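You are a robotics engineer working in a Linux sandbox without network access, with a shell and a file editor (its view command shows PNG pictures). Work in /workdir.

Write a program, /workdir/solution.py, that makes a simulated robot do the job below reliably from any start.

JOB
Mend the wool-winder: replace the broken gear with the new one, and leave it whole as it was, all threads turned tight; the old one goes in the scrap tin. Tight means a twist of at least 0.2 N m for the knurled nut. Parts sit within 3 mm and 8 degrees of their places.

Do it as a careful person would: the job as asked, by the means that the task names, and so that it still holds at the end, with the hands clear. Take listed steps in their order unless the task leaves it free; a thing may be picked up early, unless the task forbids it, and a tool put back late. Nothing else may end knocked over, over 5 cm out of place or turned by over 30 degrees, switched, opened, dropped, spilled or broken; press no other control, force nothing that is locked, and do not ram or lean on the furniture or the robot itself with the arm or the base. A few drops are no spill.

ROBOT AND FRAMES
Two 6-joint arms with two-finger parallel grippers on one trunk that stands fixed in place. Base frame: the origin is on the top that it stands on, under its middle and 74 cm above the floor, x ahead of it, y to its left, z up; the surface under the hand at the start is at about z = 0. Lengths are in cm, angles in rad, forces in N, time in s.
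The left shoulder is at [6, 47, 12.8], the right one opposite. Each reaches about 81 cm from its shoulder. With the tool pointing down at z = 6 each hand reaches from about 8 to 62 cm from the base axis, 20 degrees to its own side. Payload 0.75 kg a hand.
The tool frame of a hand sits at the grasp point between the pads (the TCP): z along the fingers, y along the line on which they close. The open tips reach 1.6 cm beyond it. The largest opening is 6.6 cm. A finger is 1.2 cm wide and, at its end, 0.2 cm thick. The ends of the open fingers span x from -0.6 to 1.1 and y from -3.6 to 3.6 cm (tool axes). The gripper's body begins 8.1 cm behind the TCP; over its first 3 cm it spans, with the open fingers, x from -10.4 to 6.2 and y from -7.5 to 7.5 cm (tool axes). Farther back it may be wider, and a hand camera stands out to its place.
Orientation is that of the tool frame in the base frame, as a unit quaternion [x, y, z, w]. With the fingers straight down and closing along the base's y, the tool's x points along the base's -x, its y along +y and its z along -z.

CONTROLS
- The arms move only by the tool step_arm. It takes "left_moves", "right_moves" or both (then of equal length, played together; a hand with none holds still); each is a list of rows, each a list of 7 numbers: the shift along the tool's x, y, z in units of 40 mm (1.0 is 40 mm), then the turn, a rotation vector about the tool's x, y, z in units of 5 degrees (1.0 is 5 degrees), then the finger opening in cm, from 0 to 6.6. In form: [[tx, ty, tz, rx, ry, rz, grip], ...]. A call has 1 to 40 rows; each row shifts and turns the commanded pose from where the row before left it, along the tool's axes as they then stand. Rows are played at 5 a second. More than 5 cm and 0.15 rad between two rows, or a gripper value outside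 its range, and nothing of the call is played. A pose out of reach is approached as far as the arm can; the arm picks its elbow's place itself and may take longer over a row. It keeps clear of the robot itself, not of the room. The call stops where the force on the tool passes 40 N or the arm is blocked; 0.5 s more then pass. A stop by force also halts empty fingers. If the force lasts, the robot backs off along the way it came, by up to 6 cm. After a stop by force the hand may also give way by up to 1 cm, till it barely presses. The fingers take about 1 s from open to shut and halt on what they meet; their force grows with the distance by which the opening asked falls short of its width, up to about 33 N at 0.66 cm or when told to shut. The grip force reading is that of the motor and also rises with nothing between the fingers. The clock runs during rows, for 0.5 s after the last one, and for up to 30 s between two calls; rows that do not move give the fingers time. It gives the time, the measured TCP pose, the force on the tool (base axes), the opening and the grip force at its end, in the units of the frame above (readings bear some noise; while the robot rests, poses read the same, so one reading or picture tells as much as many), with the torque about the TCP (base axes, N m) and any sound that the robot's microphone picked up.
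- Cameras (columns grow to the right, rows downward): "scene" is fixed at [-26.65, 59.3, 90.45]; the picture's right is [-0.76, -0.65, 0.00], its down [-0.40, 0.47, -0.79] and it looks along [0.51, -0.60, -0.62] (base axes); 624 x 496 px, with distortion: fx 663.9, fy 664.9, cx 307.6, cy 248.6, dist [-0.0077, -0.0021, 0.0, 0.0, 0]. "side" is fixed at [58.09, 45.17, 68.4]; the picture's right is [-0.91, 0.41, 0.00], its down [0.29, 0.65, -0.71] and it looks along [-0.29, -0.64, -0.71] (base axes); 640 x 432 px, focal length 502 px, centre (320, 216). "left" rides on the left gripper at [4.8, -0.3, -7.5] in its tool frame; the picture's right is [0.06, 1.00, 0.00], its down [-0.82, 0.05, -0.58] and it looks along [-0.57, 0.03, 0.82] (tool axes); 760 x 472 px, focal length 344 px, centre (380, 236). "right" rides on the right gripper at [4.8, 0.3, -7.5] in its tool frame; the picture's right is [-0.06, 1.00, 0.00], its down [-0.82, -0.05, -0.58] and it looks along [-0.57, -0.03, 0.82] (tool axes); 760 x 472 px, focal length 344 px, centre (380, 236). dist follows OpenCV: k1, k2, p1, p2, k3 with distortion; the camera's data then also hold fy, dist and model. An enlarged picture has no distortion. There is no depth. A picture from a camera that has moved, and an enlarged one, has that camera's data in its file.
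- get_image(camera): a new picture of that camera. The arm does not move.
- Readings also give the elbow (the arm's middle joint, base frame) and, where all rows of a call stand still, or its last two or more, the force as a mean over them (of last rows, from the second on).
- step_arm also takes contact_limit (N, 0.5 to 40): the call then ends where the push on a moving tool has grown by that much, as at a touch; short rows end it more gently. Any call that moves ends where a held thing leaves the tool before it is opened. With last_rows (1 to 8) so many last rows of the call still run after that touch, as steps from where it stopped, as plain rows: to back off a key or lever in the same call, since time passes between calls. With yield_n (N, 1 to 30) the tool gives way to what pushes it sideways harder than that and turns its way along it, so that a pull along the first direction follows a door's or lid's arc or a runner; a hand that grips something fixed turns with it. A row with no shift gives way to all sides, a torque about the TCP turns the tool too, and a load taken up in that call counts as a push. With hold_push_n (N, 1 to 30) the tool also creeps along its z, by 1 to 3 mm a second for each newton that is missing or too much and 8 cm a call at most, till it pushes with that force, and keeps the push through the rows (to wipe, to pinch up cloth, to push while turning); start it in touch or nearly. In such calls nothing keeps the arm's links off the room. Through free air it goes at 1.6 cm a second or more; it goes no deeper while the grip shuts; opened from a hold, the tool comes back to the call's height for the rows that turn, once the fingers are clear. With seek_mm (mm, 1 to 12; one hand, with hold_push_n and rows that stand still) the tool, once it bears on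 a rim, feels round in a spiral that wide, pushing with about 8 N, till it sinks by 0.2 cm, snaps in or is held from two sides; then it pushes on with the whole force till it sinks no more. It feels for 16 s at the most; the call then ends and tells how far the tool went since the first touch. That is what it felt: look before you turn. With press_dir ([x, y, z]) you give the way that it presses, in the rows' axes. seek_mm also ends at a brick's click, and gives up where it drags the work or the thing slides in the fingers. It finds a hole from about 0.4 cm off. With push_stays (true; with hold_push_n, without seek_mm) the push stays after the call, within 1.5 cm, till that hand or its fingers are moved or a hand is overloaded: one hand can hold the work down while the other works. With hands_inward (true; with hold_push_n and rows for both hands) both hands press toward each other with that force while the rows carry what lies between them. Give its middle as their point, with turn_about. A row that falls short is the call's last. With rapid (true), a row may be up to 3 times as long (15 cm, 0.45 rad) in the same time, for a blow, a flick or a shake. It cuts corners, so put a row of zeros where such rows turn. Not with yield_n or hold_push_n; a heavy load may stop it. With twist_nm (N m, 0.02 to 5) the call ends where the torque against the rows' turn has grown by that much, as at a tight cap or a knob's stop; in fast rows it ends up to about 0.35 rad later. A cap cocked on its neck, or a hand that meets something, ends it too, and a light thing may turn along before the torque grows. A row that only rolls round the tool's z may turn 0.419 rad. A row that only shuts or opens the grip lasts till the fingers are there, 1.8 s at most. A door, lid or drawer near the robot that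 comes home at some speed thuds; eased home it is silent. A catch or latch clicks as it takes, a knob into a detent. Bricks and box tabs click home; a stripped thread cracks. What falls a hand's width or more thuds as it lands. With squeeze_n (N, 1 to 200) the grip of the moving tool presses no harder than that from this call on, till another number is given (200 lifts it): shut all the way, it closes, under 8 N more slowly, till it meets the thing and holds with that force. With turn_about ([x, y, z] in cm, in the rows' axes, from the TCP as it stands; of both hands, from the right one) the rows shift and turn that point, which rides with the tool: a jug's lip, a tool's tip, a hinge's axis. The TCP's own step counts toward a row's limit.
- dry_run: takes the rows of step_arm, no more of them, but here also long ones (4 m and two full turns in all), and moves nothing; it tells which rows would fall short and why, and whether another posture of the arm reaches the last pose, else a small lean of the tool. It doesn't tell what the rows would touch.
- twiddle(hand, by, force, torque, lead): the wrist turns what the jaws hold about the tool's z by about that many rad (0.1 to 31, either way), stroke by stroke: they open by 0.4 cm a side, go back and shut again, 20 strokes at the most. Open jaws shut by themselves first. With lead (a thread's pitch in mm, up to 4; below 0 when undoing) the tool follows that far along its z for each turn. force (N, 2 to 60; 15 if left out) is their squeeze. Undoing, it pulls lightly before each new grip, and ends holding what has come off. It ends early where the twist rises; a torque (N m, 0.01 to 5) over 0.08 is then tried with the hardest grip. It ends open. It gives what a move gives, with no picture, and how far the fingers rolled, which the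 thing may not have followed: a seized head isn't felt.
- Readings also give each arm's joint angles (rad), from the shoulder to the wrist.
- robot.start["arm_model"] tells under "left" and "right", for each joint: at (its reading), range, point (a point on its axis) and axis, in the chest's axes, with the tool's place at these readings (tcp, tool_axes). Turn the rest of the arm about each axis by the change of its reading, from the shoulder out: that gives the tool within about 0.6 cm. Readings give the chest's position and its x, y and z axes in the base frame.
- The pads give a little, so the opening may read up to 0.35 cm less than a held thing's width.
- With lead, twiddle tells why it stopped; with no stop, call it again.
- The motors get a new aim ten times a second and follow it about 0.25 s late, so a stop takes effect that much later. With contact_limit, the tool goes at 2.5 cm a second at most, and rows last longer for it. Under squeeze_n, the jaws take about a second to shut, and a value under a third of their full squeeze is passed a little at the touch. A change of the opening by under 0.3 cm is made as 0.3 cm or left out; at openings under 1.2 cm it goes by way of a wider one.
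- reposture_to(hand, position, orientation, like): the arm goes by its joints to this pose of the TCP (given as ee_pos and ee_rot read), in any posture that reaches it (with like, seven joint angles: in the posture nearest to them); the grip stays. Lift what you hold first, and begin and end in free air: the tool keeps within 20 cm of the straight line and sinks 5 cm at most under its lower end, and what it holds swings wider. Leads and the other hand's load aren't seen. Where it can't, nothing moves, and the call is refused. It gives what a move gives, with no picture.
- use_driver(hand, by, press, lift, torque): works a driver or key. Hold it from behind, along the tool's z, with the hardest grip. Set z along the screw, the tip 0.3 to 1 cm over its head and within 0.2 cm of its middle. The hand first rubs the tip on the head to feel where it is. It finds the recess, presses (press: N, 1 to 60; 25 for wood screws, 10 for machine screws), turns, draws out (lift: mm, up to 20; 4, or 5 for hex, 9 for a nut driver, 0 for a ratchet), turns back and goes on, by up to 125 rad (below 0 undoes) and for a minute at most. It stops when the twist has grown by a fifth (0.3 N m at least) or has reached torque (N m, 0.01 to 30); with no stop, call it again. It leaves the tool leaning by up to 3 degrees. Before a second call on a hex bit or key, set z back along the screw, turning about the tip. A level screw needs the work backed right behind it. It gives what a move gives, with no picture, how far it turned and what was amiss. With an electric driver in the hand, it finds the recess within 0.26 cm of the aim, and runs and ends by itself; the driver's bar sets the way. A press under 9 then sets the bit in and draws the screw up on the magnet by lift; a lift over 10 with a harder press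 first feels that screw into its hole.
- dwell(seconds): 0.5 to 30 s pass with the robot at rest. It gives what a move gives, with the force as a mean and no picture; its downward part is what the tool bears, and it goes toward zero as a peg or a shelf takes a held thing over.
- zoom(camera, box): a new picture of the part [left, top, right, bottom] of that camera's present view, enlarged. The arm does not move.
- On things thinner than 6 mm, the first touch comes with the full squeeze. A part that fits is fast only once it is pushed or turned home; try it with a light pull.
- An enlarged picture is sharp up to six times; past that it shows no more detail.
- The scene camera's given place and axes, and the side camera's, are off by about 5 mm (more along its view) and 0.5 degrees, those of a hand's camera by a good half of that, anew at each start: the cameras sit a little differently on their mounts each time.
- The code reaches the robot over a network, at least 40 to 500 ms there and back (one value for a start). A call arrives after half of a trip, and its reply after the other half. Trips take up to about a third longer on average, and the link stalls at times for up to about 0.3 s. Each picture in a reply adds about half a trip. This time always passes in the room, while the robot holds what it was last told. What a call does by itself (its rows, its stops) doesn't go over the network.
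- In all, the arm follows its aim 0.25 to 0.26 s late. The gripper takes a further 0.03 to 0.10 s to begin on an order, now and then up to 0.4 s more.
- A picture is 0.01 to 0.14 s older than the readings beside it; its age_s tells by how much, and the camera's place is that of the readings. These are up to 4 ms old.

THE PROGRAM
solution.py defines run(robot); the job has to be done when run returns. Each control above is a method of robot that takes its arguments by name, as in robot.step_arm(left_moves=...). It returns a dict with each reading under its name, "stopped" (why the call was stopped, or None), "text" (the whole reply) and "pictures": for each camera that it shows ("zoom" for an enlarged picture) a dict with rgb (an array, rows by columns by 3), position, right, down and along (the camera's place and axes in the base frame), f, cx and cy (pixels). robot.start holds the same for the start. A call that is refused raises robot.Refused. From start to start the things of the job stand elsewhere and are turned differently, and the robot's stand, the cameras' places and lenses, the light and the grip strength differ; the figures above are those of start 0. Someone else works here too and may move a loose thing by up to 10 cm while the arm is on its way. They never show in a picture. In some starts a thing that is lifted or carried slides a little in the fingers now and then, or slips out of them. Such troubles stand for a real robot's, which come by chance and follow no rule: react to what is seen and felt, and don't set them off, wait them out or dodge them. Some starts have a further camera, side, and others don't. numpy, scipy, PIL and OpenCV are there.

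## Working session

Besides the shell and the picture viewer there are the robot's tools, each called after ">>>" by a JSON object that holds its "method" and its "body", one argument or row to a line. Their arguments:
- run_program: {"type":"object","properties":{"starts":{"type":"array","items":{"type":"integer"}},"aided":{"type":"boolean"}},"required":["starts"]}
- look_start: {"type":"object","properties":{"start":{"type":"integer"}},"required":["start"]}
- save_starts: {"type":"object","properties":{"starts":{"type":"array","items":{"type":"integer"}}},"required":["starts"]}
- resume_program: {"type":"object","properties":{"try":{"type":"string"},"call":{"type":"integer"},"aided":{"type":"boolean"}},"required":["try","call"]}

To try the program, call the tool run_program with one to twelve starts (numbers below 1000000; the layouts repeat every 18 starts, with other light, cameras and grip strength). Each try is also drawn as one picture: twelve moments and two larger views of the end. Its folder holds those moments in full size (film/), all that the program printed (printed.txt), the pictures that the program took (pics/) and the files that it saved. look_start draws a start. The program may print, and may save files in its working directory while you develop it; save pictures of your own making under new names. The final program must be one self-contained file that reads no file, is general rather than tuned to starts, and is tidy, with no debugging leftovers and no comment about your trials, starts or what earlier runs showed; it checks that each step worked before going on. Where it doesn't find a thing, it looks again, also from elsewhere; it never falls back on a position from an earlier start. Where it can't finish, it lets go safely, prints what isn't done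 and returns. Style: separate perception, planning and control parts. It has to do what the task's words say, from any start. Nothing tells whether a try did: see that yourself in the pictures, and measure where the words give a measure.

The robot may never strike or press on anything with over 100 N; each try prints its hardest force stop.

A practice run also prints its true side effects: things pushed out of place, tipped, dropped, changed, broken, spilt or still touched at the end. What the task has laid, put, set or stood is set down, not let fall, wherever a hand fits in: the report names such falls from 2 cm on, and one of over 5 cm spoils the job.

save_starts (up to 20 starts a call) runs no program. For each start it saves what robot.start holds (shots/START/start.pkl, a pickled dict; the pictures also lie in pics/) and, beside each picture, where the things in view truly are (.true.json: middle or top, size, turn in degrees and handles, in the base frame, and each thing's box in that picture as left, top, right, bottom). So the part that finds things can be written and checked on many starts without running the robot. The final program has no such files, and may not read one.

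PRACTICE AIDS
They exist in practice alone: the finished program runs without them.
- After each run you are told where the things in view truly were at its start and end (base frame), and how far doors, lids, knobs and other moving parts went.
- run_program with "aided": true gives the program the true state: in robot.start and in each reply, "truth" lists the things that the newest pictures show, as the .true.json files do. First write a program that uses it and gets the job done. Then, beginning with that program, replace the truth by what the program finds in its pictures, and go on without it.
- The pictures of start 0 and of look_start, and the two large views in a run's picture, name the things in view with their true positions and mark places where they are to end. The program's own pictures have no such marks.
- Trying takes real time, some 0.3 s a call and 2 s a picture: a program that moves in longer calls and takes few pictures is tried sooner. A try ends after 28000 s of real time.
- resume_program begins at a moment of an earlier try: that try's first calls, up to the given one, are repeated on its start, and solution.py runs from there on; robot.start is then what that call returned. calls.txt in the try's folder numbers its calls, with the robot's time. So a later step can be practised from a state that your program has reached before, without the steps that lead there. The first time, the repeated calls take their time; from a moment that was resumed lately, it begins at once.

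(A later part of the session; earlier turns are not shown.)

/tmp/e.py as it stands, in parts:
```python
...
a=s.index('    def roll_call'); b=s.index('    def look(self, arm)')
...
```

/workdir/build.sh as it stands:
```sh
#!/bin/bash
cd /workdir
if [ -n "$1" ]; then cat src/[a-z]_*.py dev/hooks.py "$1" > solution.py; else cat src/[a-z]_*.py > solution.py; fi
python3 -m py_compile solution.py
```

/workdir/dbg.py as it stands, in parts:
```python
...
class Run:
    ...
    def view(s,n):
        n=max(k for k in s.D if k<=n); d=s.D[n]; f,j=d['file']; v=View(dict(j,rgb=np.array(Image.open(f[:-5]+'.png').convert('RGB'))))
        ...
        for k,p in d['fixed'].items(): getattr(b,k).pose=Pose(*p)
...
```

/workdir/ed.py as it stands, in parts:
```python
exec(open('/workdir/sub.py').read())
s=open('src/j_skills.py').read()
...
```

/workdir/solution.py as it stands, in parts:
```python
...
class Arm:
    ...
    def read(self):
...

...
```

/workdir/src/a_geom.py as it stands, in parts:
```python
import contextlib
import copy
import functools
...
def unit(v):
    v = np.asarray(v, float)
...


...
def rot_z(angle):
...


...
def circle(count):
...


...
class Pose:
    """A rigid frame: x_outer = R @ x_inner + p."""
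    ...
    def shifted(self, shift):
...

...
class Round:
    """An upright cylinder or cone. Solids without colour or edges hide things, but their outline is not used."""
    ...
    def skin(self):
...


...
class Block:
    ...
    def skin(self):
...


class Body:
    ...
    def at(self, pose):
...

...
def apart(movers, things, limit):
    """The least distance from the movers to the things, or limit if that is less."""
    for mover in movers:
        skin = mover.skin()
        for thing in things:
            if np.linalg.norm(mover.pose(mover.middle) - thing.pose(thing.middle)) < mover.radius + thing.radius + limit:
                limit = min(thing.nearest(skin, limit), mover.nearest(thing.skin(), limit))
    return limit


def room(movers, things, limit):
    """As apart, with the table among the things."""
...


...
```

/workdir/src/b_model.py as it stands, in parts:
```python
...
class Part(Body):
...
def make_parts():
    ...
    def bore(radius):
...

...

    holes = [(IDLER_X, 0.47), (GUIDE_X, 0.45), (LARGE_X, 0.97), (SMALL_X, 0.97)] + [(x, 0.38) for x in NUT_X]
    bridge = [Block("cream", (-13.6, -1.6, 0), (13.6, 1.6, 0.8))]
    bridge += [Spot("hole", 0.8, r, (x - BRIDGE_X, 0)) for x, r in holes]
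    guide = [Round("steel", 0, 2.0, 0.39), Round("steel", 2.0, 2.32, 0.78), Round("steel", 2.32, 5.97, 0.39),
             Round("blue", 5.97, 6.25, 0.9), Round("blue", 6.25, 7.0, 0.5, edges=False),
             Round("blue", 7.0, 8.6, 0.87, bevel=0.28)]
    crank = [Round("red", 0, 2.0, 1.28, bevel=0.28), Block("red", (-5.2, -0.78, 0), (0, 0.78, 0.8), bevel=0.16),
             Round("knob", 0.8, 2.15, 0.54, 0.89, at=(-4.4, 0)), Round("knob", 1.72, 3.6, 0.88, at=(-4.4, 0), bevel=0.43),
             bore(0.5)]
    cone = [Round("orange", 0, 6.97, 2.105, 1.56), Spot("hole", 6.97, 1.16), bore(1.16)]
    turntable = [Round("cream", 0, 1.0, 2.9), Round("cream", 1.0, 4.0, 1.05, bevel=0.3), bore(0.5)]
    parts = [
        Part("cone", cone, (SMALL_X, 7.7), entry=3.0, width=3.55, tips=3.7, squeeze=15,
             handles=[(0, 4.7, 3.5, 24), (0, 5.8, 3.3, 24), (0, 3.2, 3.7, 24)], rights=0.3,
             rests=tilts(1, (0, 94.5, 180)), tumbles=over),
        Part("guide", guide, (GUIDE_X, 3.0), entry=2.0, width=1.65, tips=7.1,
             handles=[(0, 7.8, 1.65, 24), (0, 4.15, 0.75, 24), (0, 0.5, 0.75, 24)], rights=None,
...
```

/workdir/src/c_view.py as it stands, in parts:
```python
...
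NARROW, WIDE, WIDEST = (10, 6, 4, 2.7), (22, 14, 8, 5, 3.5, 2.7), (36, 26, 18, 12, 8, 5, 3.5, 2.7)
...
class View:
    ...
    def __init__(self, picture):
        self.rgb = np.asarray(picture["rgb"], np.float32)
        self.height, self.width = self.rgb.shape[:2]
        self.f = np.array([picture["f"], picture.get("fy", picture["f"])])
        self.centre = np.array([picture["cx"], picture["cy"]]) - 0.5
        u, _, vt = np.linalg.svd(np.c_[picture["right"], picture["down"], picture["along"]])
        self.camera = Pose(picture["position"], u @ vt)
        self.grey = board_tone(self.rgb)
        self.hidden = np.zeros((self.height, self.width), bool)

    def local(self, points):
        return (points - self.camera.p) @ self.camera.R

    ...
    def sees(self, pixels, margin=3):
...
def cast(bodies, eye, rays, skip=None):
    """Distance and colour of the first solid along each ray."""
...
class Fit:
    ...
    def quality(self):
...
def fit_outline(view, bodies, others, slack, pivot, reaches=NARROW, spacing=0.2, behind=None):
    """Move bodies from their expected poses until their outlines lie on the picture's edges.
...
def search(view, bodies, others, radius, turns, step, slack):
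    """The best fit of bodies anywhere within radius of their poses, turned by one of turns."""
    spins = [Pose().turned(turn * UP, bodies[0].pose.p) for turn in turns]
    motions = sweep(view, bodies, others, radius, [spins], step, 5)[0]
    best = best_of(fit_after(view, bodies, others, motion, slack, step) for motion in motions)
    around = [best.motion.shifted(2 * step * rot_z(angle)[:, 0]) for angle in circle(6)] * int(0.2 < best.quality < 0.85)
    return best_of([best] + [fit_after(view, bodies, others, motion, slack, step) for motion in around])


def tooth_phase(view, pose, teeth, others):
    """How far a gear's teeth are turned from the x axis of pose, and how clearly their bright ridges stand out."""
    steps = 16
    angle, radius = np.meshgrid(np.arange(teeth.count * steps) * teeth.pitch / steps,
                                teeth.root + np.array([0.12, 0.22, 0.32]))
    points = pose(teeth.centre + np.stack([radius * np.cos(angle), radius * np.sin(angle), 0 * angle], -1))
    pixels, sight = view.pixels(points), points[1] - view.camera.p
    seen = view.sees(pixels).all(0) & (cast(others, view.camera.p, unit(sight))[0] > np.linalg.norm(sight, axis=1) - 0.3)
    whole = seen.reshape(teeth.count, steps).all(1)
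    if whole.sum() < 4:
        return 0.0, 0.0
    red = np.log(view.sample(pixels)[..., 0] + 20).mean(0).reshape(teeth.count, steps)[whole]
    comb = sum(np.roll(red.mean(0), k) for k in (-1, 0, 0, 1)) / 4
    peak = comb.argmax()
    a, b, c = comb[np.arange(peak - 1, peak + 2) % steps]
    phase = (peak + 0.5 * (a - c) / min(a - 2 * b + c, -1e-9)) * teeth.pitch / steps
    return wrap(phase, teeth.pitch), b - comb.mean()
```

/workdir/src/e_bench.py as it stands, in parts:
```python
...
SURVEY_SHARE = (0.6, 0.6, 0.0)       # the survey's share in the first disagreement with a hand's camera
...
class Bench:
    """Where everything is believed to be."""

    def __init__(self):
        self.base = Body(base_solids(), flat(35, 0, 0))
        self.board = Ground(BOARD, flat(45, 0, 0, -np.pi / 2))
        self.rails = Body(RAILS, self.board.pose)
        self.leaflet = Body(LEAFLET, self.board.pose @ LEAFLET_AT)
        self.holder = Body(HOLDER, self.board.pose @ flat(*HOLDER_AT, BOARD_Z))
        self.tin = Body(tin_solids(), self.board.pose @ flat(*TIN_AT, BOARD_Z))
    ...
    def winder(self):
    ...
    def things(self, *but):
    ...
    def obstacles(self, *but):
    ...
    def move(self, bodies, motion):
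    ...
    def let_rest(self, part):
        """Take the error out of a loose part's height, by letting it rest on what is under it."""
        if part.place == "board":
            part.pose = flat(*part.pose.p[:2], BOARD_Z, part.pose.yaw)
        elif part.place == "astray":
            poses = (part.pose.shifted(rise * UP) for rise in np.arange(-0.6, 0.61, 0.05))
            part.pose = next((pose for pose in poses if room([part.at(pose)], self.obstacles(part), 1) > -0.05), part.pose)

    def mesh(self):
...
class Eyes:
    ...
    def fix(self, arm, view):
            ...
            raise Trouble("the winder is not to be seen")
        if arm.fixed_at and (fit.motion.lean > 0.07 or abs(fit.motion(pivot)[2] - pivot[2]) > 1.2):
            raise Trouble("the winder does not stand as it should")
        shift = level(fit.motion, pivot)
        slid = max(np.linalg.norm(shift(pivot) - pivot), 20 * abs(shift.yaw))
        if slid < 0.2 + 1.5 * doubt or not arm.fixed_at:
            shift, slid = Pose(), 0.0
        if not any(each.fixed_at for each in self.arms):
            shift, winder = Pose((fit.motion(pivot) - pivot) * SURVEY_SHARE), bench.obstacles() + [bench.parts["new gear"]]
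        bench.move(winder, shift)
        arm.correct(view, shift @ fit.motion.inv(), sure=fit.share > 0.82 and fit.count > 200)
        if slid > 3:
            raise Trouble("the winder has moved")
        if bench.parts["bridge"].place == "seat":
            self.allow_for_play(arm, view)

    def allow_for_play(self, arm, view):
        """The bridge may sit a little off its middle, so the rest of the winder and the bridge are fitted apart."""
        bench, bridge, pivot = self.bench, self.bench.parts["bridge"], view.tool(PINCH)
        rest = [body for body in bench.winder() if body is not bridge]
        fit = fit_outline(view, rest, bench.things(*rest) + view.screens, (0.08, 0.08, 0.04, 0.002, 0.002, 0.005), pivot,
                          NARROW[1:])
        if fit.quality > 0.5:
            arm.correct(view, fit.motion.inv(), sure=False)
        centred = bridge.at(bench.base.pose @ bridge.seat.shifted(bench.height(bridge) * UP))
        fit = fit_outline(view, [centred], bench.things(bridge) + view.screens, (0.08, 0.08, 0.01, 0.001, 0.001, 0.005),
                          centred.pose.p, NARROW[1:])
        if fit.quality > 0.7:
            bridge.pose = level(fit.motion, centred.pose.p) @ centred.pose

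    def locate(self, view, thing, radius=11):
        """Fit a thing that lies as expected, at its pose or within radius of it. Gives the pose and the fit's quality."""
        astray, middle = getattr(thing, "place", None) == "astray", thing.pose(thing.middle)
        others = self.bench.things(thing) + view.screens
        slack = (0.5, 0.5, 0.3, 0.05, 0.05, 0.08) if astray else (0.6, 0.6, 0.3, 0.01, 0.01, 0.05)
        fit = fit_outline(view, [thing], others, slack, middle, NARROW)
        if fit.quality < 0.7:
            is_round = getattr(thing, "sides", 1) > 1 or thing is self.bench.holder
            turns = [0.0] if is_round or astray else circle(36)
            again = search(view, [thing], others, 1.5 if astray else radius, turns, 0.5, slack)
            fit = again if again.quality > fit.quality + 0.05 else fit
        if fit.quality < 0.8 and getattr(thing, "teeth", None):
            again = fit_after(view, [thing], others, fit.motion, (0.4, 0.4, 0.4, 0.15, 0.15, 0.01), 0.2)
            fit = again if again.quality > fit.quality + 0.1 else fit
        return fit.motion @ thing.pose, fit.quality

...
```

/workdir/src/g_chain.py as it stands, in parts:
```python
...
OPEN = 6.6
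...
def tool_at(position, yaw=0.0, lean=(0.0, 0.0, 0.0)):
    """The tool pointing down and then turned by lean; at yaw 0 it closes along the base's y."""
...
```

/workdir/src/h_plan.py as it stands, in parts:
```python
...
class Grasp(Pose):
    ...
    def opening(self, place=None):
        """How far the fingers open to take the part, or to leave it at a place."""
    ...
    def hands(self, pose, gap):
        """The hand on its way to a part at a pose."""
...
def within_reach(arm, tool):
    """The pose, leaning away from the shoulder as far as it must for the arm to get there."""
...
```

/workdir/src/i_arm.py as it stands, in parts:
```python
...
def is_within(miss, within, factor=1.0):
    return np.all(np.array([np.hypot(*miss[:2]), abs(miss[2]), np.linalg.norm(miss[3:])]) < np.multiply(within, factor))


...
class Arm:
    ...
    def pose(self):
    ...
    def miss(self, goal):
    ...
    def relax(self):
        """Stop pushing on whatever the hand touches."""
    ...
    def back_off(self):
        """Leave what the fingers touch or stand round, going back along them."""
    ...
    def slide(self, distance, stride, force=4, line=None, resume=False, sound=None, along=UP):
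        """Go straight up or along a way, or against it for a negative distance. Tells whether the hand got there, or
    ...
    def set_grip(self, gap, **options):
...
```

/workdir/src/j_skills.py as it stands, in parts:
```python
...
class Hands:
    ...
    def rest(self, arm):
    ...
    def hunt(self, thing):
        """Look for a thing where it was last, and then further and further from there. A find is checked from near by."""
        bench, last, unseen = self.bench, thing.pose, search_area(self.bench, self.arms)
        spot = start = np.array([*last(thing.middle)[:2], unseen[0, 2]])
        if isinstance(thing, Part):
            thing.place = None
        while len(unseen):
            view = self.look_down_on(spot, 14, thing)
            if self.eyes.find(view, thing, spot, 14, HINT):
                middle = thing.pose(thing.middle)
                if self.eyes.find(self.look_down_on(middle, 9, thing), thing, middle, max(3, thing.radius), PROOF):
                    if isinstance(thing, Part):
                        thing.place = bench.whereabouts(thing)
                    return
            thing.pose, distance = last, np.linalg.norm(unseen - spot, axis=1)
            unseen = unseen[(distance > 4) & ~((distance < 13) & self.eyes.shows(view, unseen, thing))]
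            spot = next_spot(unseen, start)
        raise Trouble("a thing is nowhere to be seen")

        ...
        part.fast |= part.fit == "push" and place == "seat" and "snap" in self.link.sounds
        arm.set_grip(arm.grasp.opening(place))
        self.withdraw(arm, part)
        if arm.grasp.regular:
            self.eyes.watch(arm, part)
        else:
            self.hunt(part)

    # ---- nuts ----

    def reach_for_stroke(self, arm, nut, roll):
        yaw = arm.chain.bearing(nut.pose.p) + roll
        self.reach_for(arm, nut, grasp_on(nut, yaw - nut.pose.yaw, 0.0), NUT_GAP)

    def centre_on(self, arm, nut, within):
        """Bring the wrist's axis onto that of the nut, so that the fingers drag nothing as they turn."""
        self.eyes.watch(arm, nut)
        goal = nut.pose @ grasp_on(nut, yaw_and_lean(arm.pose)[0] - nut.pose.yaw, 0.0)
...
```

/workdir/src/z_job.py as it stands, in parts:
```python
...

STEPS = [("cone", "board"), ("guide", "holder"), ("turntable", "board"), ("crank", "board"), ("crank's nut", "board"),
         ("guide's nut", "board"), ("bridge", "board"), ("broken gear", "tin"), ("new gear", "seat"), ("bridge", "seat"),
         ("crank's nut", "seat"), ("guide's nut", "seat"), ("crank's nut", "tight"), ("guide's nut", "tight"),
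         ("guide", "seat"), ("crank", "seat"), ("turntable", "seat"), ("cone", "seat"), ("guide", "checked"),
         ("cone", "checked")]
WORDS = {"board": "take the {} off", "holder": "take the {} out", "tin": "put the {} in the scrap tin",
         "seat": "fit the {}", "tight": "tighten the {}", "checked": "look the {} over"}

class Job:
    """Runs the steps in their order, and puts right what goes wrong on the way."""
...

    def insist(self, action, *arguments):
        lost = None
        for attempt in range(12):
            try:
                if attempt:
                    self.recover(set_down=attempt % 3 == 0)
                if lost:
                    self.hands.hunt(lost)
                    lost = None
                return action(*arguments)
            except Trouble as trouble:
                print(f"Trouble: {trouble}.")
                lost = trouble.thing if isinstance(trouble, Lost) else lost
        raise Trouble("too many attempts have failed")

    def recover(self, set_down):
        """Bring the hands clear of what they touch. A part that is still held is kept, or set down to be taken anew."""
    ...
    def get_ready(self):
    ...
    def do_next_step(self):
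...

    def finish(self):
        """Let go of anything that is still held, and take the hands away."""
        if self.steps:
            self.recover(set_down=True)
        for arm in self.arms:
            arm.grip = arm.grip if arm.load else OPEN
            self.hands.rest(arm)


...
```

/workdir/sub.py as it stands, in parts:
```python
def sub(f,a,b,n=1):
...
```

```bash
cd /workdir && cat src/g_chain.py src/h_plan.py
```

```text
# ======================================================================================
# Planning: what an arm can reach
# ======================================================================================

DOWN = np.diag([-1.0, 1.0, -1.0])
OPEN = 6.6
PINCH = np.array([0.3, 0.0, 0.9])        # the middle of the finger pads' ends, in the tool's frame
FINGER_END = np.array([0.39, 0.0, 1.6])


def tool_at(position, yaw=0.0, lean=(0.0, 0.0, 0.0)):
    """The tool pointing down and then turned by lean; at yaw 0 it closes along the base's y."""
    return Pose(position, rot(lean) @ rot_z(yaw) @ DOWN)


def yaw_and_lean(tool):
    axis = np.cross(-UP, tool.R[:, 2])
    lean = unit(axis) * np.arctan2(np.linalg.norm(axis), -tool.R[2, 2])
    return Pose(R=rot(-lean) @ tool.R @ DOWN).yaw, lean


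def slant(tool):
    """How far the tool is from pointing down."""
    return np.arccos(np.clip(-tool.R[2, 2], -1, 1))


def difference(to, origin):
    return np.r_[to.p - origin.p, rotvec(to.R @ origin.R.T)]


def displaced(pose, twist):
    return Pose(pose.p + twist[:3], rot(twist[3:]) @ pose.R)


def finger_blocks(gap):
    """Boxes around the two fingers, in the tool's frame."""
    blocks, g = [], gap / 2
    for x0, x1, y0, y1, z0, z1 in ((-0.6, 1.1, 0, 0.6, 0.6, 1.6), (-1.0, 1.4, 0, 1.2, -0.6, 0.6),
                                   (-1.3, 1.5, 0, 1.6, -1.5, -0.6), (-1.6, 1.7, 0, 2.0, -2.4, -1.5),
                                   (-2.4, 2.4, 0, 2.8, -4.8, -2.4), (-3.2, 3.1, -1, 3.4, -8.1, -4.8)):
        blocks += [Block(None, (x0, g + y0, z0), (x1, g + y1, z1)), Block(None, (x0, -g - y1, z0), (x1, -g - y0, z1))]
    return blocks


HAND_BLOCKS = [Block(None, (-3.5, -8.0, -12.0), (3.5, 8.0, -7.6)), Block(None, (-11.0, -2.8, -14.5), (-3.0, 2.8, -7.6)),
               Block(None, (3.0, -2.8, -12.5), (6.8, 2.8, -6.5)), Block(None, (-3.7, -4.5, -24.0), (3.7, 4.5, -12.0))]


@functools.lru_cache(maxsize=None)
def hand_shape(gap):
    return Body(finger_blocks(gap) + HAND_BLOCKS)


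def hand_at(tool, gap):
    return hand_shape(round(gap, 1)).at(tool)


class Chain:
    """The kinematics of one arm: waist, shoulder, elbow, forearm roll, wrist bend and wrist roll."""

    def __init__(self, model, chest):
        self.roll_limit, self.bend_limit = model["range"][6][1], model["range"][5][1]
        u, _, vt = np.linalg.svd(np.transpose(model["tool_axes"]))
        self.shoulder, elbow, wrist = chest(np.array(model["point"])[[1, 3, 5]])
        self.upper, self.fore = np.linalg.norm(elbow - self.shoulder), np.linalg.norm(wrist - elbow)
        self.wrist = (chest @ Pose(model["tcp"], u @ vt)).inv()(wrist)

    def bearing(self, point):
        return np.arctan2(*(point - self.shoulder)[1::-1])

    def forearm(self, wrist):
        """The direction from the elbow to the wrist."""
        span, bearing = np.linalg.norm(wrist - self.shoulder), self.bearing(wrist)
        sag = np.arccos(np.clip((span ** 2 + self.fore ** 2 - self.upper ** 2) / (2 * span * self.fore), -1, 1))
        slope = np.arcsin((wrist - self.shoulder)[2] / span) - sag
        return np.array([np.cos(slope) * np.cos(bearing), np.cos(slope) * np.sin(bearing), np.sin(slope)])

    def jacobian(self, tool):
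        """How the tool shifts and turns with each joint."""
        wrist = tool(self.wrist)
        forearm, across = self.forearm(wrist), rot_z(self.bearing(wrist))[:, 1]
        axes = np.array([UP, across, across, forearm, unit(np.cross(forearm, tool.R[:, 2])), tool.R[:, 2]])
        points = np.array([self.shoulder, self.shoulder, wrist - self.fore * forearm, wrist, wrist, wrist])
        return np.r_[np.cross(axes, tool.p - points).T, axes.T]

    def posture(self, tool):
        """The shoulder's distance from the wrist, the wrist's bend, and its roll (0 with the camera inward)."""
        wrist = tool(self.wrist)
        forearm = tool.R.T @ self.forearm(wrist)
        return np.linalg.norm(wrist - self.shoulder), np.arccos(forearm[2]), np.arctan2(-forearm[1], -forearm[0])

    def reaches(self, tool, spare=1.0):
        span, bend, roll = self.posture(tool)
        return (20 < span < self.upper + self.fore - spare and 0.4 < bend < self.bend_limit - 0.1
                and abs(roll) < self.roll_limit - 0.1 * spare)

    def between(self, start, end):
        """Poses along a straight line, with the hand turning the way that its wrist allows."""
        (yaw_a, lean_a), (yaw_b, lean_b) = yaw_and_lean(start), yaw_and_lean(end)
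        swing = self.bearing(end(self.wrist)) - self.bearing(start(self.wrist))
        swing += self.posture(end)[2] - self.posture(start)[2]
        turn = swing + wrap(yaw_b - yaw_a - swing)
        count = int(max(abs(turn) / 0.3, np.linalg.norm(lean_b - lean_a) / 0.2, np.linalg.norm(end.p - start.p) / 3)) + 1
        return [tool_at(start.p + t * (end.p - start.p), yaw_a + t * turn, lean_a + t * (lean_b - lean_a))
                for t in np.arange(1, count + 1) / count]


class Misreading:
    """How a hand's true pose differs from its reading: by an offset in each joint, and by a shift of the whole arm."""

    SPREAD = np.r_[np.radians([0.8, 0.7, 0.8, 1.5, 1.8, 3.5]), 0.6, 0.6, 0.2]
    NOISE = np.repeat([0.12, 0.005], 3)

    def __init__(self, chain):
        self.chain, self.samples, self.offsets, self.rest = chain, [], np.zeros(9), np.zeros(6)

    def basis(self, read):
        return np.c_[self.chain.jacobian(read), np.eye(6, 3)]

    def at(self, read):
        return self.basis(read) @ self.offsets + self.rest

    def learn(self, read, error, keep):
        """Take note of the error at a pose. Those that are kept also tell of the error at other poses."""
        if keep:
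            self.samples = [sample for sample in self.samples if np.linalg.norm(sample[0].p - read.p) > 4
                            or sample[0].R[:, 2] @ read.R[:, 2] < 0.99] + [(read, error)]
            rows = [self.basis(pose) / self.NOISE[:, None] for pose, _ in self.samples] + [np.diag(1 / self.SPREAD)]
            wanted = [known / self.NOISE for _, known in self.samples] + [np.zeros(9)]
            self.offsets = np.linalg.lstsq(np.vstack(rows), np.concatenate(wanted), rcond=None)[0]
        self.rest = error - self.basis(read) @ self.offsets


# ======================================================================================
# Planning: grasps, places to put things, and routes
# ======================================================================================

PITCHES = (0.0, 0.2, -0.2, 0.4, -0.4, 0.6, -0.6)
HOLD_SPOTS = [(-3.8, BRIDGE_TOP), (-2.4, BRIDGE_TOP), (0.5, BRIDGE_TOP), (NUT_X[1] + 0.7, 6.3), (10.6, BRIDGE_TOP)]
BACK_OFF = 7.0


class Grasp(Pose):
    """The tool's pose in a part's frame, and the part's width there.

    Only a regular grasp serves to fit a part; the hand comes to it from above. To an odd one it comes along its
    fingers, and the part may then lie aside from their middle.
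    """

    def __init__(self, pose, width, regular=True, aside=0.0):
        super().__init__(pose.p, pose.R)
        self.width, self.regular, self.aside = width, regular, aside

    def opening(self, place=None):
        """How far the fingers open to take the part, or to leave it at a place."""
        return min(OPEN, self.width + {None: 1.8 if self.regular else 1.2, "tin": 0.5}.get(place, 1.3))

    def way_out(self, tool):
        return UP if self.regular else -tool.R[:, 2]

    def depth(self, tool, part):
        """How far fingers that stand round the part must go back to be clear of it."""
        skin, way = part.skin() - tool(PINCH), self.way_out(tool)
        return np.max(skin[np.linalg.norm(np.cross(skin, way), axis=1) < 3.2] @ way, initial=0.0) + 1.3

    def hands(self, pose, gap):
        """The hand on its way to a part at a pose."""
        tool = pose @ self
        return [hand_at(tool.shifted(back * self.way_out(tool)), gap) for back in (0, 2, 5)[:3 - self.regular]]

    def clearance(self, pose, things, place=None):
        return room(self.hands(pose.shifted(0.5 * UP), self.opening(place)), things, 1.0)

    def fits(self, pose, things, place=None):
        return self.clearance(pose, things, place) > 0.35


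def effort(arm, tool, rise):
    """How awkward a pose is for an arm that must also rise from it; infinite if it can't be done."""
    low, high = arm.as_read(tool), arm.as_read(tool.shifted(rise * UP))
    if not (arm.chain.reaches(low, 1.5) and arm.chain.reaches(high, 1.0)):
        return np.inf
    span, _, roll = arm.chain.posture(low)
    return 0.3 * abs(roll) + 0.15 * max(span - 54, 0) + 0.15 * max(30 - span, 0)


def askew(tool, bench):
    """A cost for not closing across the winder, from where the hand's camera sees it best."""
    return 0.8 * abs(tool.R[:, 1] @ bench.base.pose.R[:, 0])


def cheapest(options, works):
    """Of (cost, option) pairs, the cheapest whose option works."""
    for cost, option in sorted(options, key=lambda pair: pair[0]):
        if cost < np.inf and works(option):
            return cost, option
    return np.inf, None


def grasp_on(part, turn, pitch):
    """The tool's pose in a part's frame."""
    tool = Pose(R=rot_z(turn) @ DOWN @ rot([0.0, pitch, 0.0]))
    height = part.tips + 0.7 * np.cos(pitch) + 0.6 * abs(np.sin(pitch))
    return Grasp(tool.shifted(height * UP - tool([part.pad, 0.0, PINCH[2]])), part.width)


def rise_from(part):
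    """How far a part must rise to be free of where it is."""
    return {"seat": part.clear, "holder": 2.0, "tin": 2.6}.get(part.place, 1.0) + 0.6


def grasp_options(bench, arm, part):
    """The ways in which an arm might take a part, with their costs, the cheapest first."""
    options = []
    for pitch, turn in itertools.product(PITCHES, part.grips):
        if abs(pitch) <= part.most_pitch:
            grasp = grasp_on(part, turn, pitch)
            tool = part.pose @ grasp
            cost = 3 * abs(pitch) + 6 * pitch ** 2 + askew(tool, bench) * (part.place == "seat")
            options.append((cost + effort(arm, tool, max(rise_from(part), grasp.depth(tool, part))), pitch, grasp))
    return sorted((option for option in options if option[0] < np.inf), key=lambda option: option[0])


def can_take(bench, arm, part, things):
    return any(grasp.fits(part.pose, things + [part])
               for _, pitch, grasp in grasp_options(bench, arm, part) if abs(pitch) < 0.3)


class Target:
    """Where a part is to go, as an offset from a thing. entry and clear are as for a part's seat."""

    def __init__(self, place, anchor, offset, entry=0.0, clear=0.0):
        self.place, self.anchor, self.offset, self.entry, self.clear = place, anchor, offset, entry, clear

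    @property
    def pose(self):
        return self.anchor.pose @ self.offset


def place_of(bench, part, place):
    """The target for a part on its seat, in the holder or in the tin."""
    if place == "seat":
        return Target(place, bench.base, part.seat.shifted(part.rest * UP), part.entry - part.rest,
                      part.clear - part.rest)
    if place == "holder":
        return Target(place, bench.holder, flat(0, 0, HOLDER_SEAT), 2.0, 2.0)
    return Target(place, bench.tin, flat(0, 0, TIN_FLOOR), 0.0, 2.6)


def plan_target(bench, arm, part, grasp, place):
    """The best turn at which to put a part on its seat, in the holder or in the tin."""
    options, things = [], bench.obstacles(part)
    for turn in circle(part.sides):
        target = place_of(bench, part, place)
        target.offset = target.offset @ flat(0, 0, 0, turn)
        tool = target.pose @ grasp
        options.append((effort(arm, tool, target.clear + 0.6) + askew(tool, bench) * (place == "seat"), target))
    return cheapest(options, lambda target: grasp.fits(target.pose, things, place))


def bare_places(bench, users, part, stance, things):
    """Poses on the board that leave room round a part and suit the arms that will use them, the cheapest first."""
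    taken = cKDTree(bench.board.pose.inv()(np.vstack([thing.skin() for thing in things]))[:, :2])
    grid = np.stack(np.meshgrid(np.arange(-32, 33, 2.0), np.arange(-23, 4, 1.5), [BOARD_Z]), -1).reshape(-1, 3)
    spots = bench.board.pose(grid)
    cost = 0.04 * np.linalg.norm(spots - part.pose.p, axis=1)
    if len(users) == 1:
        cost += 0.1 * np.maximum(10 - np.abs(spots[:, 1]), 0)
    for user in users:
        cost += 0.3 * np.maximum(np.linalg.norm((spots - user.chain.shoulder)[:, :2], axis=1) - 52, 0)
    grid, cost = (a[(cost < 8) & (spots[:, 0] > 19)] for a in (grid, cost))
    footprint, places = np.unique(stance(part.points).round(1) * (1, 1, 0), axis=0), []
    for turn in circle(24) if part.sides == 1 or stance.lean > 1 else [0.0]:
        points = (grid[:, None] + footprint @ rot_z(turn).T)[..., :2]
        free = np.minimum(taken.query(points, distance_upper_bound=4.5)[0],
                          1.5 + np.min((35, 25) - np.abs(points), -1)).min(1)
        total = cost + 0.6 * np.maximum(4.5 - free, 0) + 4 * np.maximum(2.2 - free, 0)
        places += [(total[k], flat(*grid[k], turn)) for k in np.flatnonzero(free > 1.2)]
    return sorted(places, key=lambda place: place[0])


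def free_of(bench, part):
    """What a part has to be kept clear of when it is parked."""
    return bench.obstacles(part) + [body for owner, body in bench.reserved.items() if owner is not part]


def plan_parking(bench, arm, part, grasp, other=None, stance=Pose()):
    """A bare place on the board for a part; with other, one from which this other arm can take it on."""
    things, rise = free_of(bench, part), grasp.depth(stance @ grasp, part.at(stance)) + 0.9
    best, best_cost = None, np.inf
    for cost, place in bare_places(bench, [arm, other] if other else [arm], part, stance, things):
        if cost + 0.3 >= best_cost:
            break
        targets = [Target("board", bench.board, place @ flat(0, 0, 0, turn) @ stance, 0.0, 1.0)
                   for turn in circle(min(part.sides, 8))]
        options = [(cost + effort(arm, target.pose @ grasp, rise), target) for target in targets]
        cost, target = cheapest([option for option in options if option[0] < best_cost],
                                lambda target: grasp.fits(target.pose, things))
        if target and (not other or can_take(bench, other, part.at(target.pose), things)):
            best, best_cost = target, cost
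    return best_cost, best


def reserve_room(bench, arms):
    """Keep room on the board for the long bridge, and for the broken gear if it may have to change arms."""
    gear, bridge = bench.parts["broken gear"], bench.parts["bridge"]
    relay = nearer(arms, bench.base.pose(gear.seat.p)) is not nearer(arms, bench.tin.pose.p)
    for part in [gear] * relay + [bridge]:
        plans = [plan_parking(bench, arm, part, grasp_on(part, 0.0, 0.0), other if part is gear else None)
                 for arm, other in (arms, arms[::-1]) if part is gear or can_take(bench, arm, part, [])]
        _, target = min(plans, key=lambda plan: plan[0], default=(0, None))
        if target:
            bench.reserved[part] = part.at(target.pose)


def backed_off(tool, distance):
    return tool.shifted(-distance * tool.R[:, 2])


def hold_options(bench, arm, part):
    """Poses in which shut fingers can keep the winder down while a part is pulled off, the cheapest first."""
    winder, crank, pull_x = bench.base.pose, bench.parts["crank"], part.seat.p[0]
    way = np.sign(winder.R[:, 0] @ (part.pose.p - arm.chain.shoulder))
    options = []
    for x, z in HOLD_SPOTS + [(LARGE_X, HUB_TOP + 2.0)] * (crank.place == "seat"):
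        press = max((25 * (14 + end * pull_x) - 15 * 14) / (14 + end * x) for end in (-1, 1))
        if way * (pull_x - x) < 3 or press > 32:
            continue
        for heading, tilt, turn in itertools.product(np.arange(-3, 4) * 0.4, (0.45, 0.65, 0.85, 1.0), circle(8)):
            yaw = winder.yaw + heading + np.pi * (way < 0)
            tool = tool_at([0, 0, 0], yaw + turn, tilt * np.cross(-UP, rot_z(yaw)[:, 0]))
            tool = tool.shifted(winder([x, 0, z]) - tool(FINGER_END))
            if arm.chain.reaches(arm.as_read(backed_off(tool, BACK_OFF))):
                cost = 3.5 * tilt ** 2 + 0.5 * abs(heading) + 0.1 * max(press - 15, 0)
                options.append((cost + effort(arm, tool, 1), tool))
    return sorted((option for option in options if option[0] < np.inf), key=lambda option: option[0])


def plan_hold(bench, holds, part, puller):
    """The cheapest of the holds that keeps clear of the things and of the pulling hand."""
    if not holds:
        return np.inf, None
    things, pulling = bench.obstacles(), [hand_at(puller.shifted(rise * UP), part.width) for rise in (0, 2.5)]
    corners = hand_at(Pose(), 0).points[::5]
    near = pulling[0].distance(np.vstack([tool(corners) for _, tool in holds])).reshape(len(holds), -1).min(1)

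    def fits(tool):
        hands = [hand_at(backed_off(tool, back), 0) for back in (0, BACK_OFF / 2, BACK_OFF)]
        return (room([hand_at(tool.shifted(1.3 * UP), 0)], things, 1.0) > 0.7 and room(hands[:2], pulling, 1.0) > 0.7
                and room(hands[2:], things + pulling, 2.5) > 2.0)

    return cheapest([hold for hold, distance in zip(holds, near) if distance > 0.9], fits)


class Move:
    """One arm's taking of a part to a target; hold is the other hand's pose if the part has to be pulled off."""

    def __init__(self, arm, grasp, target, hold=None):
        self.arm, self.grasp, self.target, self.hold = arm, grasp, target, hold


def plan_grasps(bench, arm, other, part):
    """For each pitch of the tool the best grasp, with its cost and with the other hand's hold if it needs one."""
    options, things, tight, best = grasp_options(bench, arm, part), bench.obstacles(), part.fast, {}
    holds = hold_options(bench, other, part) if tight and options else []
    for cost, pitch, grasp in options:
        rivals = [found[0] for key, found in best.items() if tight or key == pitch]
        tool, least = part.pose @ grasp, holds[0][0] if holds else 0.0
        if cost + least < min(rivals, default=np.inf) and grasp.fits(part.pose, things):
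            extra, hold = plan_hold(bench, holds, part, tool) if tight else (0.0, None)
            if cost + extra < min(rivals, default=np.inf):
                best[pitch] = cost + extra, grasp, hold
    return list(best.values())


def plan_onward(bench, arm, other, part, grasp, place, relay):
    """Where an arm can put a part: at a place, or, as a relay, on the board for the other arm to take it there."""
    if relay:
        if part.rights is None or nearer([arm, other], place_of(bench, part, place).pose.p) is arm:
            return np.inf, None
        return plan_parking(bench, arm, part, grasp, other)
    return plan_parking(bench, arm, part, grasp) if place == "board" else plan_target(bench, arm, part, grasp, place)


def plan_move(bench, arms, part, place):
    """The easiest way to take a part to a place, or else to where the other arm can take it on."""
    options = [(*option, arm, other) for arm, other in (arms, arms[::-1])
               for option in plan_grasps(bench, arm, other, part)]
    for relay in (False,) if place == "board" else (False, True):
        best, best_cost = None, np.inf
        for cost, grasp, hold, arm, other in sorted(options, key=lambda option: option[0]):
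            if cost + 0.5 < best_cost:
                extra, target = plan_onward(bench, arm, other, part, grasp, place, relay)
                if cost + extra < best_cost:
                    best, best_cost = Move(arm, grasp, target, hold), cost + extra
        if best:
            return best
    return None


# ---- parts that have fallen ----

MOST_SLANT = 1.05


def odd_grasps(part):
    """The grasps on a part's handles in which the tool comes from above, with their costs."""
    for rank, (x, z, width, sides) in enumerate(part.handles):
        for turn, pitch in itertools.product(circle(sides), wrap(circle(36))):
            grip = Pose(R=rot_z(turn) @ DOWN @ rot([0.0, pitch, 0.0]))
            tool = part.pose @ grip
            if slant(tool) > 0.9 or abs(tool.R[2, 1]) > 0.6:
                continue
            cost = 0.3 * rank + 8 * max(width + 1.2 - OPEN, 0) + 3 * slant(tool) ** 2 + 12 * tool.R[2, 1] ** 2
            cost += sum(2.0 * (angle_between(tool.R, failed) < 0.4) for failed in part.tried)
            for short, aside in itertools.product((0.0, 0.2, 0.4), (0.0, 0.45, -0.45)):
                pose = grip.shifted((x, 0, z) - grip(PINCH + (0, aside, short)))
                yield cost + 2 * short + 2 * abs(aside), Grasp(pose, width, False, aside)


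def tipped(part, grasp, tilt):
    """The pose of a part on level ground, tipped about the line of the fingers so that the tool stands steeper."""
    return lying(part, rot(tilt * np.copysign(1.0, grasp.R[2, 0]) * -grasp.R[:, 1]))


def stances(part, grasp):
    """The poses in which a part, held so, can be let go to settle upright, with their costs."""
    poses = [tipped(part, grasp, tilt) for tilt in np.arange(0.0, min(part.rights, slant(grasp)) + 0.01, 0.1)]
    return [(2 * slant(pose @ grasp) ** 2 + 2 * pose.lean + 4 * pose.lean ** 2, pose) for pose in poses
            if slant(pose @ grasp) < MOST_SLANT]


def plan_righting(bench, arm, part, grasp):
    """Where a part in an odd grasp can be left upright: on the board, or in its holder if it cannot stand."""
    if part.rights is None:
        camera_sees = slant(grasp) < 0.5 or slant(grasp) < MOST_SLANT and grasp.R[2, 0] > 0
        return plan_target(bench, arm, part, grasp, "holder")[1] if camera_sees else None
    _, stance = cheapest(stances(part, grasp), lambda pose: grasp.fits(pose, []))
    return stance and plan_parking(bench, arm, part, grasp, stance=stance)[1]


def plan_laying(bench, arms, arm, part, grasp):
    """Where a part in an odd grasp can be laid on its side, its top towards an arm that can then right it."""
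    stance = tipped(part, grasp, part.pose.lean if 1.4 < part.pose.lean < 2.3 else np.pi / 2)
    if slant(stance @ grasp) > MOST_SLANT or not grasp.fits(stance, []):
        return None
    things, targets = free_of(bench, part), []
    for _, place in bare_places(bench, [arm], part, stance, things):
        target = Target("astray", bench.board, place @ stance, 0.0, 1.0)
        towards = [unit(user.chain.shoulder - target.pose.p)[:2] @ unit(target.pose.R[:2, 2]) for user in arms]
        if (max(towards) > 0.75 and all(np.linalg.norm(target.pose.p - known.pose.p) > 5 for known in targets)
                and effort(arm, target.pose @ grasp, 4) < 2 and grasp.fits(target.pose, things)):
            present, part.pose = part.pose, target.pose
            onward, part.pose = plan_rescue(bench, arms, part, may_lay=False), present
            if onward:
                return target
            targets.append(target)
            if len(targets) > 7:
                break
    return targets[0] if targets else None


def plan_rescue(bench, arms, part, may_lay=True):
    """How to take a part that lies astray and right it, or else lay it where that can be done.

    If there is no other way, the fingers may brush what lies beside the part.
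    """
    things, spare = bench.obstacles(part), part.rights or 0.0

    @functools.lru_cache(maxsize=None)
    def clearance(grasp):
        closes = apart(grasp.hands(part.pose, grasp.width + 0.5 + 2 * abs(grasp.aside)), [part], 1.0) > 0
        return grasp.clearance(part.pose, things) if closes else -np.inf

    options = []
    for cost, grasp in odd_grasps(part):
        tool = part.pose @ grasp
        if grasp.fits(part.pose, [bench.board]):
            poses = ((tool, 1.6), (backed_off(tool, grasp.depth(tool, part)), 0.0))
            options += [(cost + max(effort(arm, *pose) for pose in poses), arm, grasp) for arm in arms]
    for margin, laying in itertools.product((0.35, 0.0, -0.35), (False, True)) if may_lay else [(0.35, False)]:
        easy, most = (np.pi / 2, np.pi) if laying else (spare / 2, spare + MOST_SLANT)
        ranked = sorted(options, key=lambda option: option[0] + 2 * max(slant(option[2]) - easy, 0) ** 2)
        fitting = ((arm, grasp) for cost, arm, grasp in ranked
                   if cost < np.inf and slant(grasp) < most and clearance(grasp) > margin)
        for arm, grasp in itertools.islice(fitting, 120):
            target = plan_laying(bench, arms, arm, part, grasp) if laying else plan_righting(bench, arm, part, grasp)
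            if target:
                return Move(arm, grasp, target)
    return None


def plan_for_held(bench, arm, other, part, grasp, place):
    """Where to put a part that is in the hand: at a place, or else wherever it can be taken anew."""
    if not grasp.regular:
        return plan_righting(bench, arm, part, grasp) or plan_laying(bench, [arm, other], arm, part, grasp)
    safe = "board" if part.rights is not None else "holder"
    plans = [(place, False), (place, True)] * (place != "board") + [(safe, False)]
    return next(filter(None, (plan_onward(bench, arm, other, part, grasp, *plan)[1] for plan in plans)), None)


# ---- routes ----


def within_reach(arm, tool):
    """The pose, leaning away from the shoulder as far as it must for the arm to get there."""
    axis = np.cross(-UP, rot_z(arm.chain.bearing(tool.p))[:, 0])
    for lean in np.arange(0, 1.0, 0.05):
        leaning = tool.turned(lean * axis, tool.p)
        if arm.chain.posture(arm.as_read(leaning))[0] < arm.chain.upper + arm.chain.fore - 0.8:
            break
    return leaning


def plan_route(arm, goal, things):
    """The lowest way to a pose, or to just above it, on which the hand and its load keep clear of all things.

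    The margin grows with the reach, since a stretched arm sags more.
    """
    shapes = [hand_at(Pose(), max(arm.gap, arm.grip))] + ([arm.load.at(arm.hold)] if arm.load else [])
    poses, heights = [arm.pose] + arm.chain.between(arm.pose, goal), []
    for pose in poses:
        margin = max(1.7, 0.04 * np.linalg.norm(pose.p - arm.chain.shoulder)) + arm.doubt()
        for _ in range(25):
            lack = margin - room(moved(shapes, within_reach(arm, pose)), things, margin)
            if lack <= 0:
                break
            pose = pose.shifted(max(lack, 0.4) * UP)
        heights.append(pose.p[2])
    heights = np.array(heights)
    lifted = np.where(heights > [pose.p[2] for pose in poses], heights, 0)
    cruise = np.maximum(heights, np.maximum(np.r_[0, lifted[:-1]], np.r_[lifted[1:], 0]))
    cruise = np.minimum(np.maximum.accumulate(cruise), np.maximum.accumulate(cruise[::-1])[::-1])
    route = [Pose([*pose.p[:2], z], pose.R) for pose, z in zip(poses + [goal], [*cruise, heights[-1]])]
    return [within_reach(arm, pose) for pose in route]


def viewpoint(arm, point, height):
    """A pose from which a hand's camera has a good view of a point."""
    yaw = arm.chain.bearing(point)
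    return within_reach(arm, tool_at([*(point - 0.25 * height * rot_z(yaw)[:, 0] + 2 * rot_z(yaw)[:, 0])[:2], height], yaw))


def search_area(bench, arms):
    """Points over the board and the table round it, where a loose thing may have got to and a hand can follow."""
    grid = np.stack(np.meshgrid(np.arange(-57, 58, 3.0), np.arange(-35, 30, 3.0), [BOARD_Z + 1]), -1).reshape(-1, 3)
    points = bench.board.pose(grid[(grid[:, 1] < 6) | (np.abs(grid[:, 0]) > 25)])
    reach = np.min([np.linalg.norm((points - arm.chain.shoulder)[:, :2], axis=1) for arm in arms], 0)
    return points[(points[:, 0] > 14) & (reach > 14) & (reach < 68)]


def next_spot(unseen, start):
    """The middle of the patch of unseen points that is nearest to start."""
    if not len(unseen):
        return None
    patch = unseen[np.linalg.norm(unseen - unseen[np.linalg.norm(unseen - start, axis=1).argmin()], axis=1) < 9]
    return patch[np.linalg.norm(patch - patch.mean(0), axis=1).argmin()]


def nearer(arms, point):
    return min(arms, key=lambda arm: np.linalg.norm(point - arm.chain.shoulder))


def resting_pose(arm):
    way = np.sign(arm.chain.shoulder[1])
    position = np.array([30.0, 40.0 * way, 23.0])
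    return tool_at(position, arm.chain.bearing(position) - 0.6 * way)
```

```bash
cd /workdir && ./build.sh && awk 'length>120 {print FILENAME": "FNR": "length}' src/*.py; python3 -m pyflakes solution.py 2>&1 | head; python3 -m pycodestyle --max-line-length=120 solution.py 2>&1 | head; cat > /tmp/u.py <<'E'
import ast,re,collections
s=open('/workdir/solution.py').read(); t=ast.parse(s)
loads=collections.Counter(); defs=[]
for n in ast.walk(t):
    if isinstance(n,ast.Name) and isinstance(n.ctx,ast.Load): loads[n.id]+=1
    if isinstance(n,ast.Attribute) and isinstance(n.ctx,ast.Load): loads[n.attr]+=1
    if isinstance(n,(ast.FunctionDef,ast.ClassDef)): defs.append((n.name,n.lineno))
    if isinstance(n,ast.Name) and isinstance(n.ctx,ast.Store): defs.append((n.id,n.lineno))
    if isinstance(n,ast.Attribute) and isinstance(n.ctx,ast.Store): defs.append((n.attr,n.lineno))
    if isinstance(n,ast.alias): defs.append((n.asname or n.name,0))
print([d for d in defs if not loads[d[0]] and not d[0].startswith('_')])
for f in ast.walk(t):
    if isinstance(f,ast.FunctionDef):
        L={n.id for n in ast.walk(f) if isinstance(n,ast.Name) and isinstance(n.ctx,ast.Load)}
        S={n.id for n in ast.walk(f) if isinstance(n,ast.Name) and isinstance(n.ctx,ast.Store)}|{a.arg for a in f.args.args}
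        if S-L-{'_','self'}: print(f.name,S-L-{'_','self'})
E
python3 /tmp/u.py
```

```text
src/a_geom.py: 245: 121
src/b_model.py: 123: 122
src/c_view.py: 275: 121
src/c_view.py: 286: 121
src/e_bench.py: 101: 123
src/e_bench.py: 227: 123
src/e_bench.py: 239: 121
src/e_bench.py: 250: 122
src/g_chain.py: 103: 121
src/h_plan.py: 408: 124
src/i_arm.py: 60: 121
src/j_skills.py: 80: 122
src/z_job.py: 6: 121
python3.13: No module named pyflakes
python3.13: No module named pycodestyle
[('run', 2427)]
outline {'creases'}
outline {'creases'}
outline {'spacing', 'creases'}
hit {'eye'}
```

```bash
cd /workdir && cat > /tmp/e.py <<'E'
exec(open('/workdir/sub.py').read())
sub('src/a_geom.py','''import contextlib
''','''"""Mends the wool-winder.

The robot takes the winder apart down to its gears, puts the broken gear in the scrap tin, fits the new one, and builds
the winder up again in the order of its leaflet, with both nuts turned tight.

The file runs from the bottom up:
    geometry and the shapes of the things,
    perception, which fits these shapes to the cameras' pictures,
    planning of grasps, parking places and routes,
    control of the arms, and their skills,
    the job, which checks each step and puts right what has gone wrong.
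"""

import contextlib
''')
sub('src/a_geom.py','''        skin = mover.skin()
        for thing in things:
            if np.linalg.norm(mover.pose(mover.middle) - thing.pose(thing.middle)) < mover.radius + thing.radius + limit:
''','''        skin, middle = mover.skin(), mover.pose(mover.middle)
        for thing in things:
            if np.linalg.norm(middle - thing.pose(thing.middle)) < mover.radius + thing.radius + limit:
''')
sub('src/b_model.py','''             Round("knob", 0.8, 2.15, 0.54, 0.89, at=(-4.4, 0)), Round("knob", 1.72, 3.6, 0.88, at=(-4.4, 0), bevel=0.43),
             bore(0.5)]''','''             Round("knob", 0.8, 2.15, 0.54, 0.89, at=(-4.4, 0)),
             Round("knob", 1.72, 3.6, 0.88, at=(-4.4, 0), bevel=0.43), bore(0.5)]''')
sub('src/c_view.py','''    around = [best.motion.shifted(2 * step * rot_z(angle)[:, 0]) for angle in circle(6)] * int(0.2 < best.quality < 0.85)
''','''    if not 0.2 < best.quality < 0.85:
        return best
    around = [best.motion.shifted(2 * step * rot_z(angle)[:, 0]) for angle in circle(6)]
''')
sub('src/c_view.py','''    seen = view.sees(pixels).all(0) & (cast(others, view.camera.p, unit(sight))[0] > np.linalg.norm(sight, axis=1) - 0.3)
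    whole = seen.reshape(teeth.count, steps).all(1)
''','''    uncovered = cast(others, view.camera.p, unit(sight))[0] > np.linalg.norm(sight, axis=1) - 0.3
    whole = (uncovered & view.sees(pixels).all(0)).reshape(teeth.count, steps).all(1)
''')
sub('src/c_view.py','''        self.hidden = np.zeros((self.height, self.width), bool)
''','''        self.hidden = np.zeros((self.height, self.width), bool)
        self.read = self.tool = None      # for a hand's camera: the tool's pose as it was read, and as it truly was
        self.screens = []                 # the other hand and the held part, which may hide things
''')
sub('src/e_bench.py','''            part.pose = next((pose for pose in poses if room([part.at(pose)], self.obstacles(part), 1) > -0.05), part.pose)
''','''            clear = (pose for pose in poses if room([part.at(pose)], self.obstacles(part), 1) > -0.05)
            part.pose = next(clear, part.pose)
''')
sub('src/e_bench.py','''            shift, winder = Pose((fit.motion(pivot) - pivot) * SURVEY_SHARE), bench.obstacles() + [bench.parts["new gear"]]
''','''            shift = Pose((fit.motion(pivot) - pivot) * SURVEY_SHARE)
            bench.move(bench.obstacles(*winder) + [bench.parts["new gear"]], shift)
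''')
sub('src/e_bench.py','''        rest = [body for body in bench.winder() if body is not bridge]
        fit = fit_outline(view, rest, bench.things(*rest) + view.screens, (0.08, 0.08, 0.04, 0.002, 0.002, 0.005), pivot,
                          NARROW[1:])
''','''        rest, slack = [body for body in bench.winder() if body is not bridge], (0.08, 0.08, 0.04, 0.002, 0.002, 0.005)
        fit = fit_outline(view, rest, bench.things(*rest) + view.screens, slack, pivot, NARROW[1:])
''')
sub('src/e_bench.py','''"""Fit a thing that lies as expected, at its pose or within radius of it. Gives the pose and the fit's quality."""''','''"""Fit a thing that lies as expected, within radius of its pose. Gives the pose and the fit's quality."""''')
sub('src/e_bench.py','''"""Where everything is believed to be."""''','''"""Where everything is believed to be. The first poses are only the middle of the area that is surveyed."""''')
sub('src/g_chain.py','''        count = int(max(abs(turn) / 0.3, np.linalg.norm(lean_b - lean_a) / 0.2, np.linalg.norm(end.p - start.p) / 3)) + 1
        return [tool_at(start.p + t * (end.p - start.p), yaw_a + t * turn, lean_a + t * (lean_b - lean_a))
''','''        shift, tilt = end.p - start.p, lean_b - lean_a
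        count = int(max(abs(turn) / 0.3, np.linalg.norm(tilt) / 0.2, np.linalg.norm(shift) / 3)) + 1
        return [tool_at(start.p + t * shift, yaw_a + t * turn, lean_a + t * tilt)
''')
sub('src/h_plan.py','''    return within_reach(arm, tool_at([*(point - 0.25 * height * rot_z(yaw)[:, 0] + 2 * rot_z(yaw)[:, 0])[:2], height], yaw))
''','''    x, y, _ = point + (2 - 0.25 * height) * rot_z(yaw)[:, 0]
    return within_reach(arm, tool_at([x, y, height], yaw))
''')
sub('src/i_arm.py','''    return np.all(np.array([np.hypot(*miss[:2]), abs(miss[2]), np.linalg.norm(miss[3:])]) < np.multiply(within, factor))
''','''    sizes = np.array([np.hypot(*miss[:2]), abs(miss[2]), np.linalg.norm(miss[3:])])
    return np.all(sizes < np.multiply(within, factor))
''')
sub('src/j_skills.py','''"""Look for a thing where it was last, and then further and further from there. A find is checked from near by."""''','''"""Look for a thing where it was last, and then ever further from there. A find is checked from near by."""''')
s=open('src/z_job.py').read()
a=s.index('STEPS = '); b=s.index('WORDS =')
s=s[:a]+'''STEPS = [("cone", "board"), ("guide", "holder"), ("turntable", "board"), ("crank", "board"),
         ("crank's nut", "board"), ("guide's nut", "board"), ("bridge", "board"),
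         ("broken gear", "tin"), ("new gear", "seat"), ("bridge", "seat"),
         ("crank's nut", "seat"), ("guide's nut", "seat"), ("crank's nut", "tight"), ("guide's nut", "tight"),
         ("guide", "seat"), ("crank", "seat"), ("turntable", "seat"), ("cone", "seat"),
         ("guide", "checked"), ("cone", "checked")]
'''+s[b:]
a=s.index('    def finish(self)')
s=s[:a]+'''    def clear_hands(self):
        """Set down anything that is still held, and take the hands away."""
        if self.steps:
            self.recover(set_down=True)
        for arm in self.arms:
            arm.grip = OPEN
            self.hands.rest(arm)

    def finish(self):
        try:
            self.insist(self.clear_hands)
        except Trouble:
            for arm in self.arms:
                with contextlib.suppress(Trouble):
                    self.hands.let_go(arm)


def run(robot):
    job = Job(robot)
    try:
        job.get_ready()
        while job.steps:
            job.do_next_step()
        print("The winder is mended.")
    except Trouble as trouble:
        print(f"Giving up: {trouble}. Not done: " + "; ".join(WORDS[goal].format(name) for name, goal in job.steps))
    finally:
        job.finish()
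'''
open('src/z_job.py','w').write(s)
sub('src/j_skills.py','''    # ---- nuts ----
''','''    def let_go(self, arm):
        """Lower what a hand holds onto whatever is under it, and take the hand away."""
        if arm.load:
            arm.slide(-arm.pose.p[2], stride=0.7)
            arm.relax()
            arm.load = None
            arm.set_grip(arm.grasp.opening())
            arm.back_off()
        self.rest(arm)

    # ---- nuts ----
''')
sub('src/z_job.py','''    def insist(self, action, *arguments):
''','''    def insist(self, action, *arguments):
        """Do something, and after trouble get clear, look for what is lost and try again."""
''')
sub('src/z_job.py','''            except Trouble as trouble:
                print(f"Trouble''','''            except (Trouble, np.linalg.LinAlgError) as trouble:
                print(f"Trouble''')
E
python3 /tmp/e.py && ./build.sh && awk 'length>120 {print FILENAME": "FNR": "length}' src/*.py; python3 /tmp/u.py; python3 t11.py 0 1 2 3 2>&1 | tail -6
```

```text
src/i_arm.py: 61: 121
[('run', 2468)]
outline {'creases'}
outline {'creases'}
outline {'spacing', 'creases'}
hit {'eye'}
0 scene [0.71 0.79 0.88] W 0.8 0.8 B 0.7 0.4 G 0.8 mount [1. 1.] grey [ 5.06  0.02 -0.08] 5s
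1 scene [0.68 0.83 0.76] W 1.2 0.5 B 1.1 0.1 G 1.5 mount [1. 1.] grey [ 5.19  0.04 -0.13] 4s
2 scene [0.73 0.55 0.86] W 0.4 0.4 B 0.3 0.2 G 0.4 mount [1. 1.] grey [ 5.26 -0.02 -0.07] 4s
3 scene [0.75 0.5  0.9 ] W 0.4 -0.0 B 0.8 -0.6 G 1.0 mount [1. 1.] grey [ 5.1   0.05 -0.15] 5s
```

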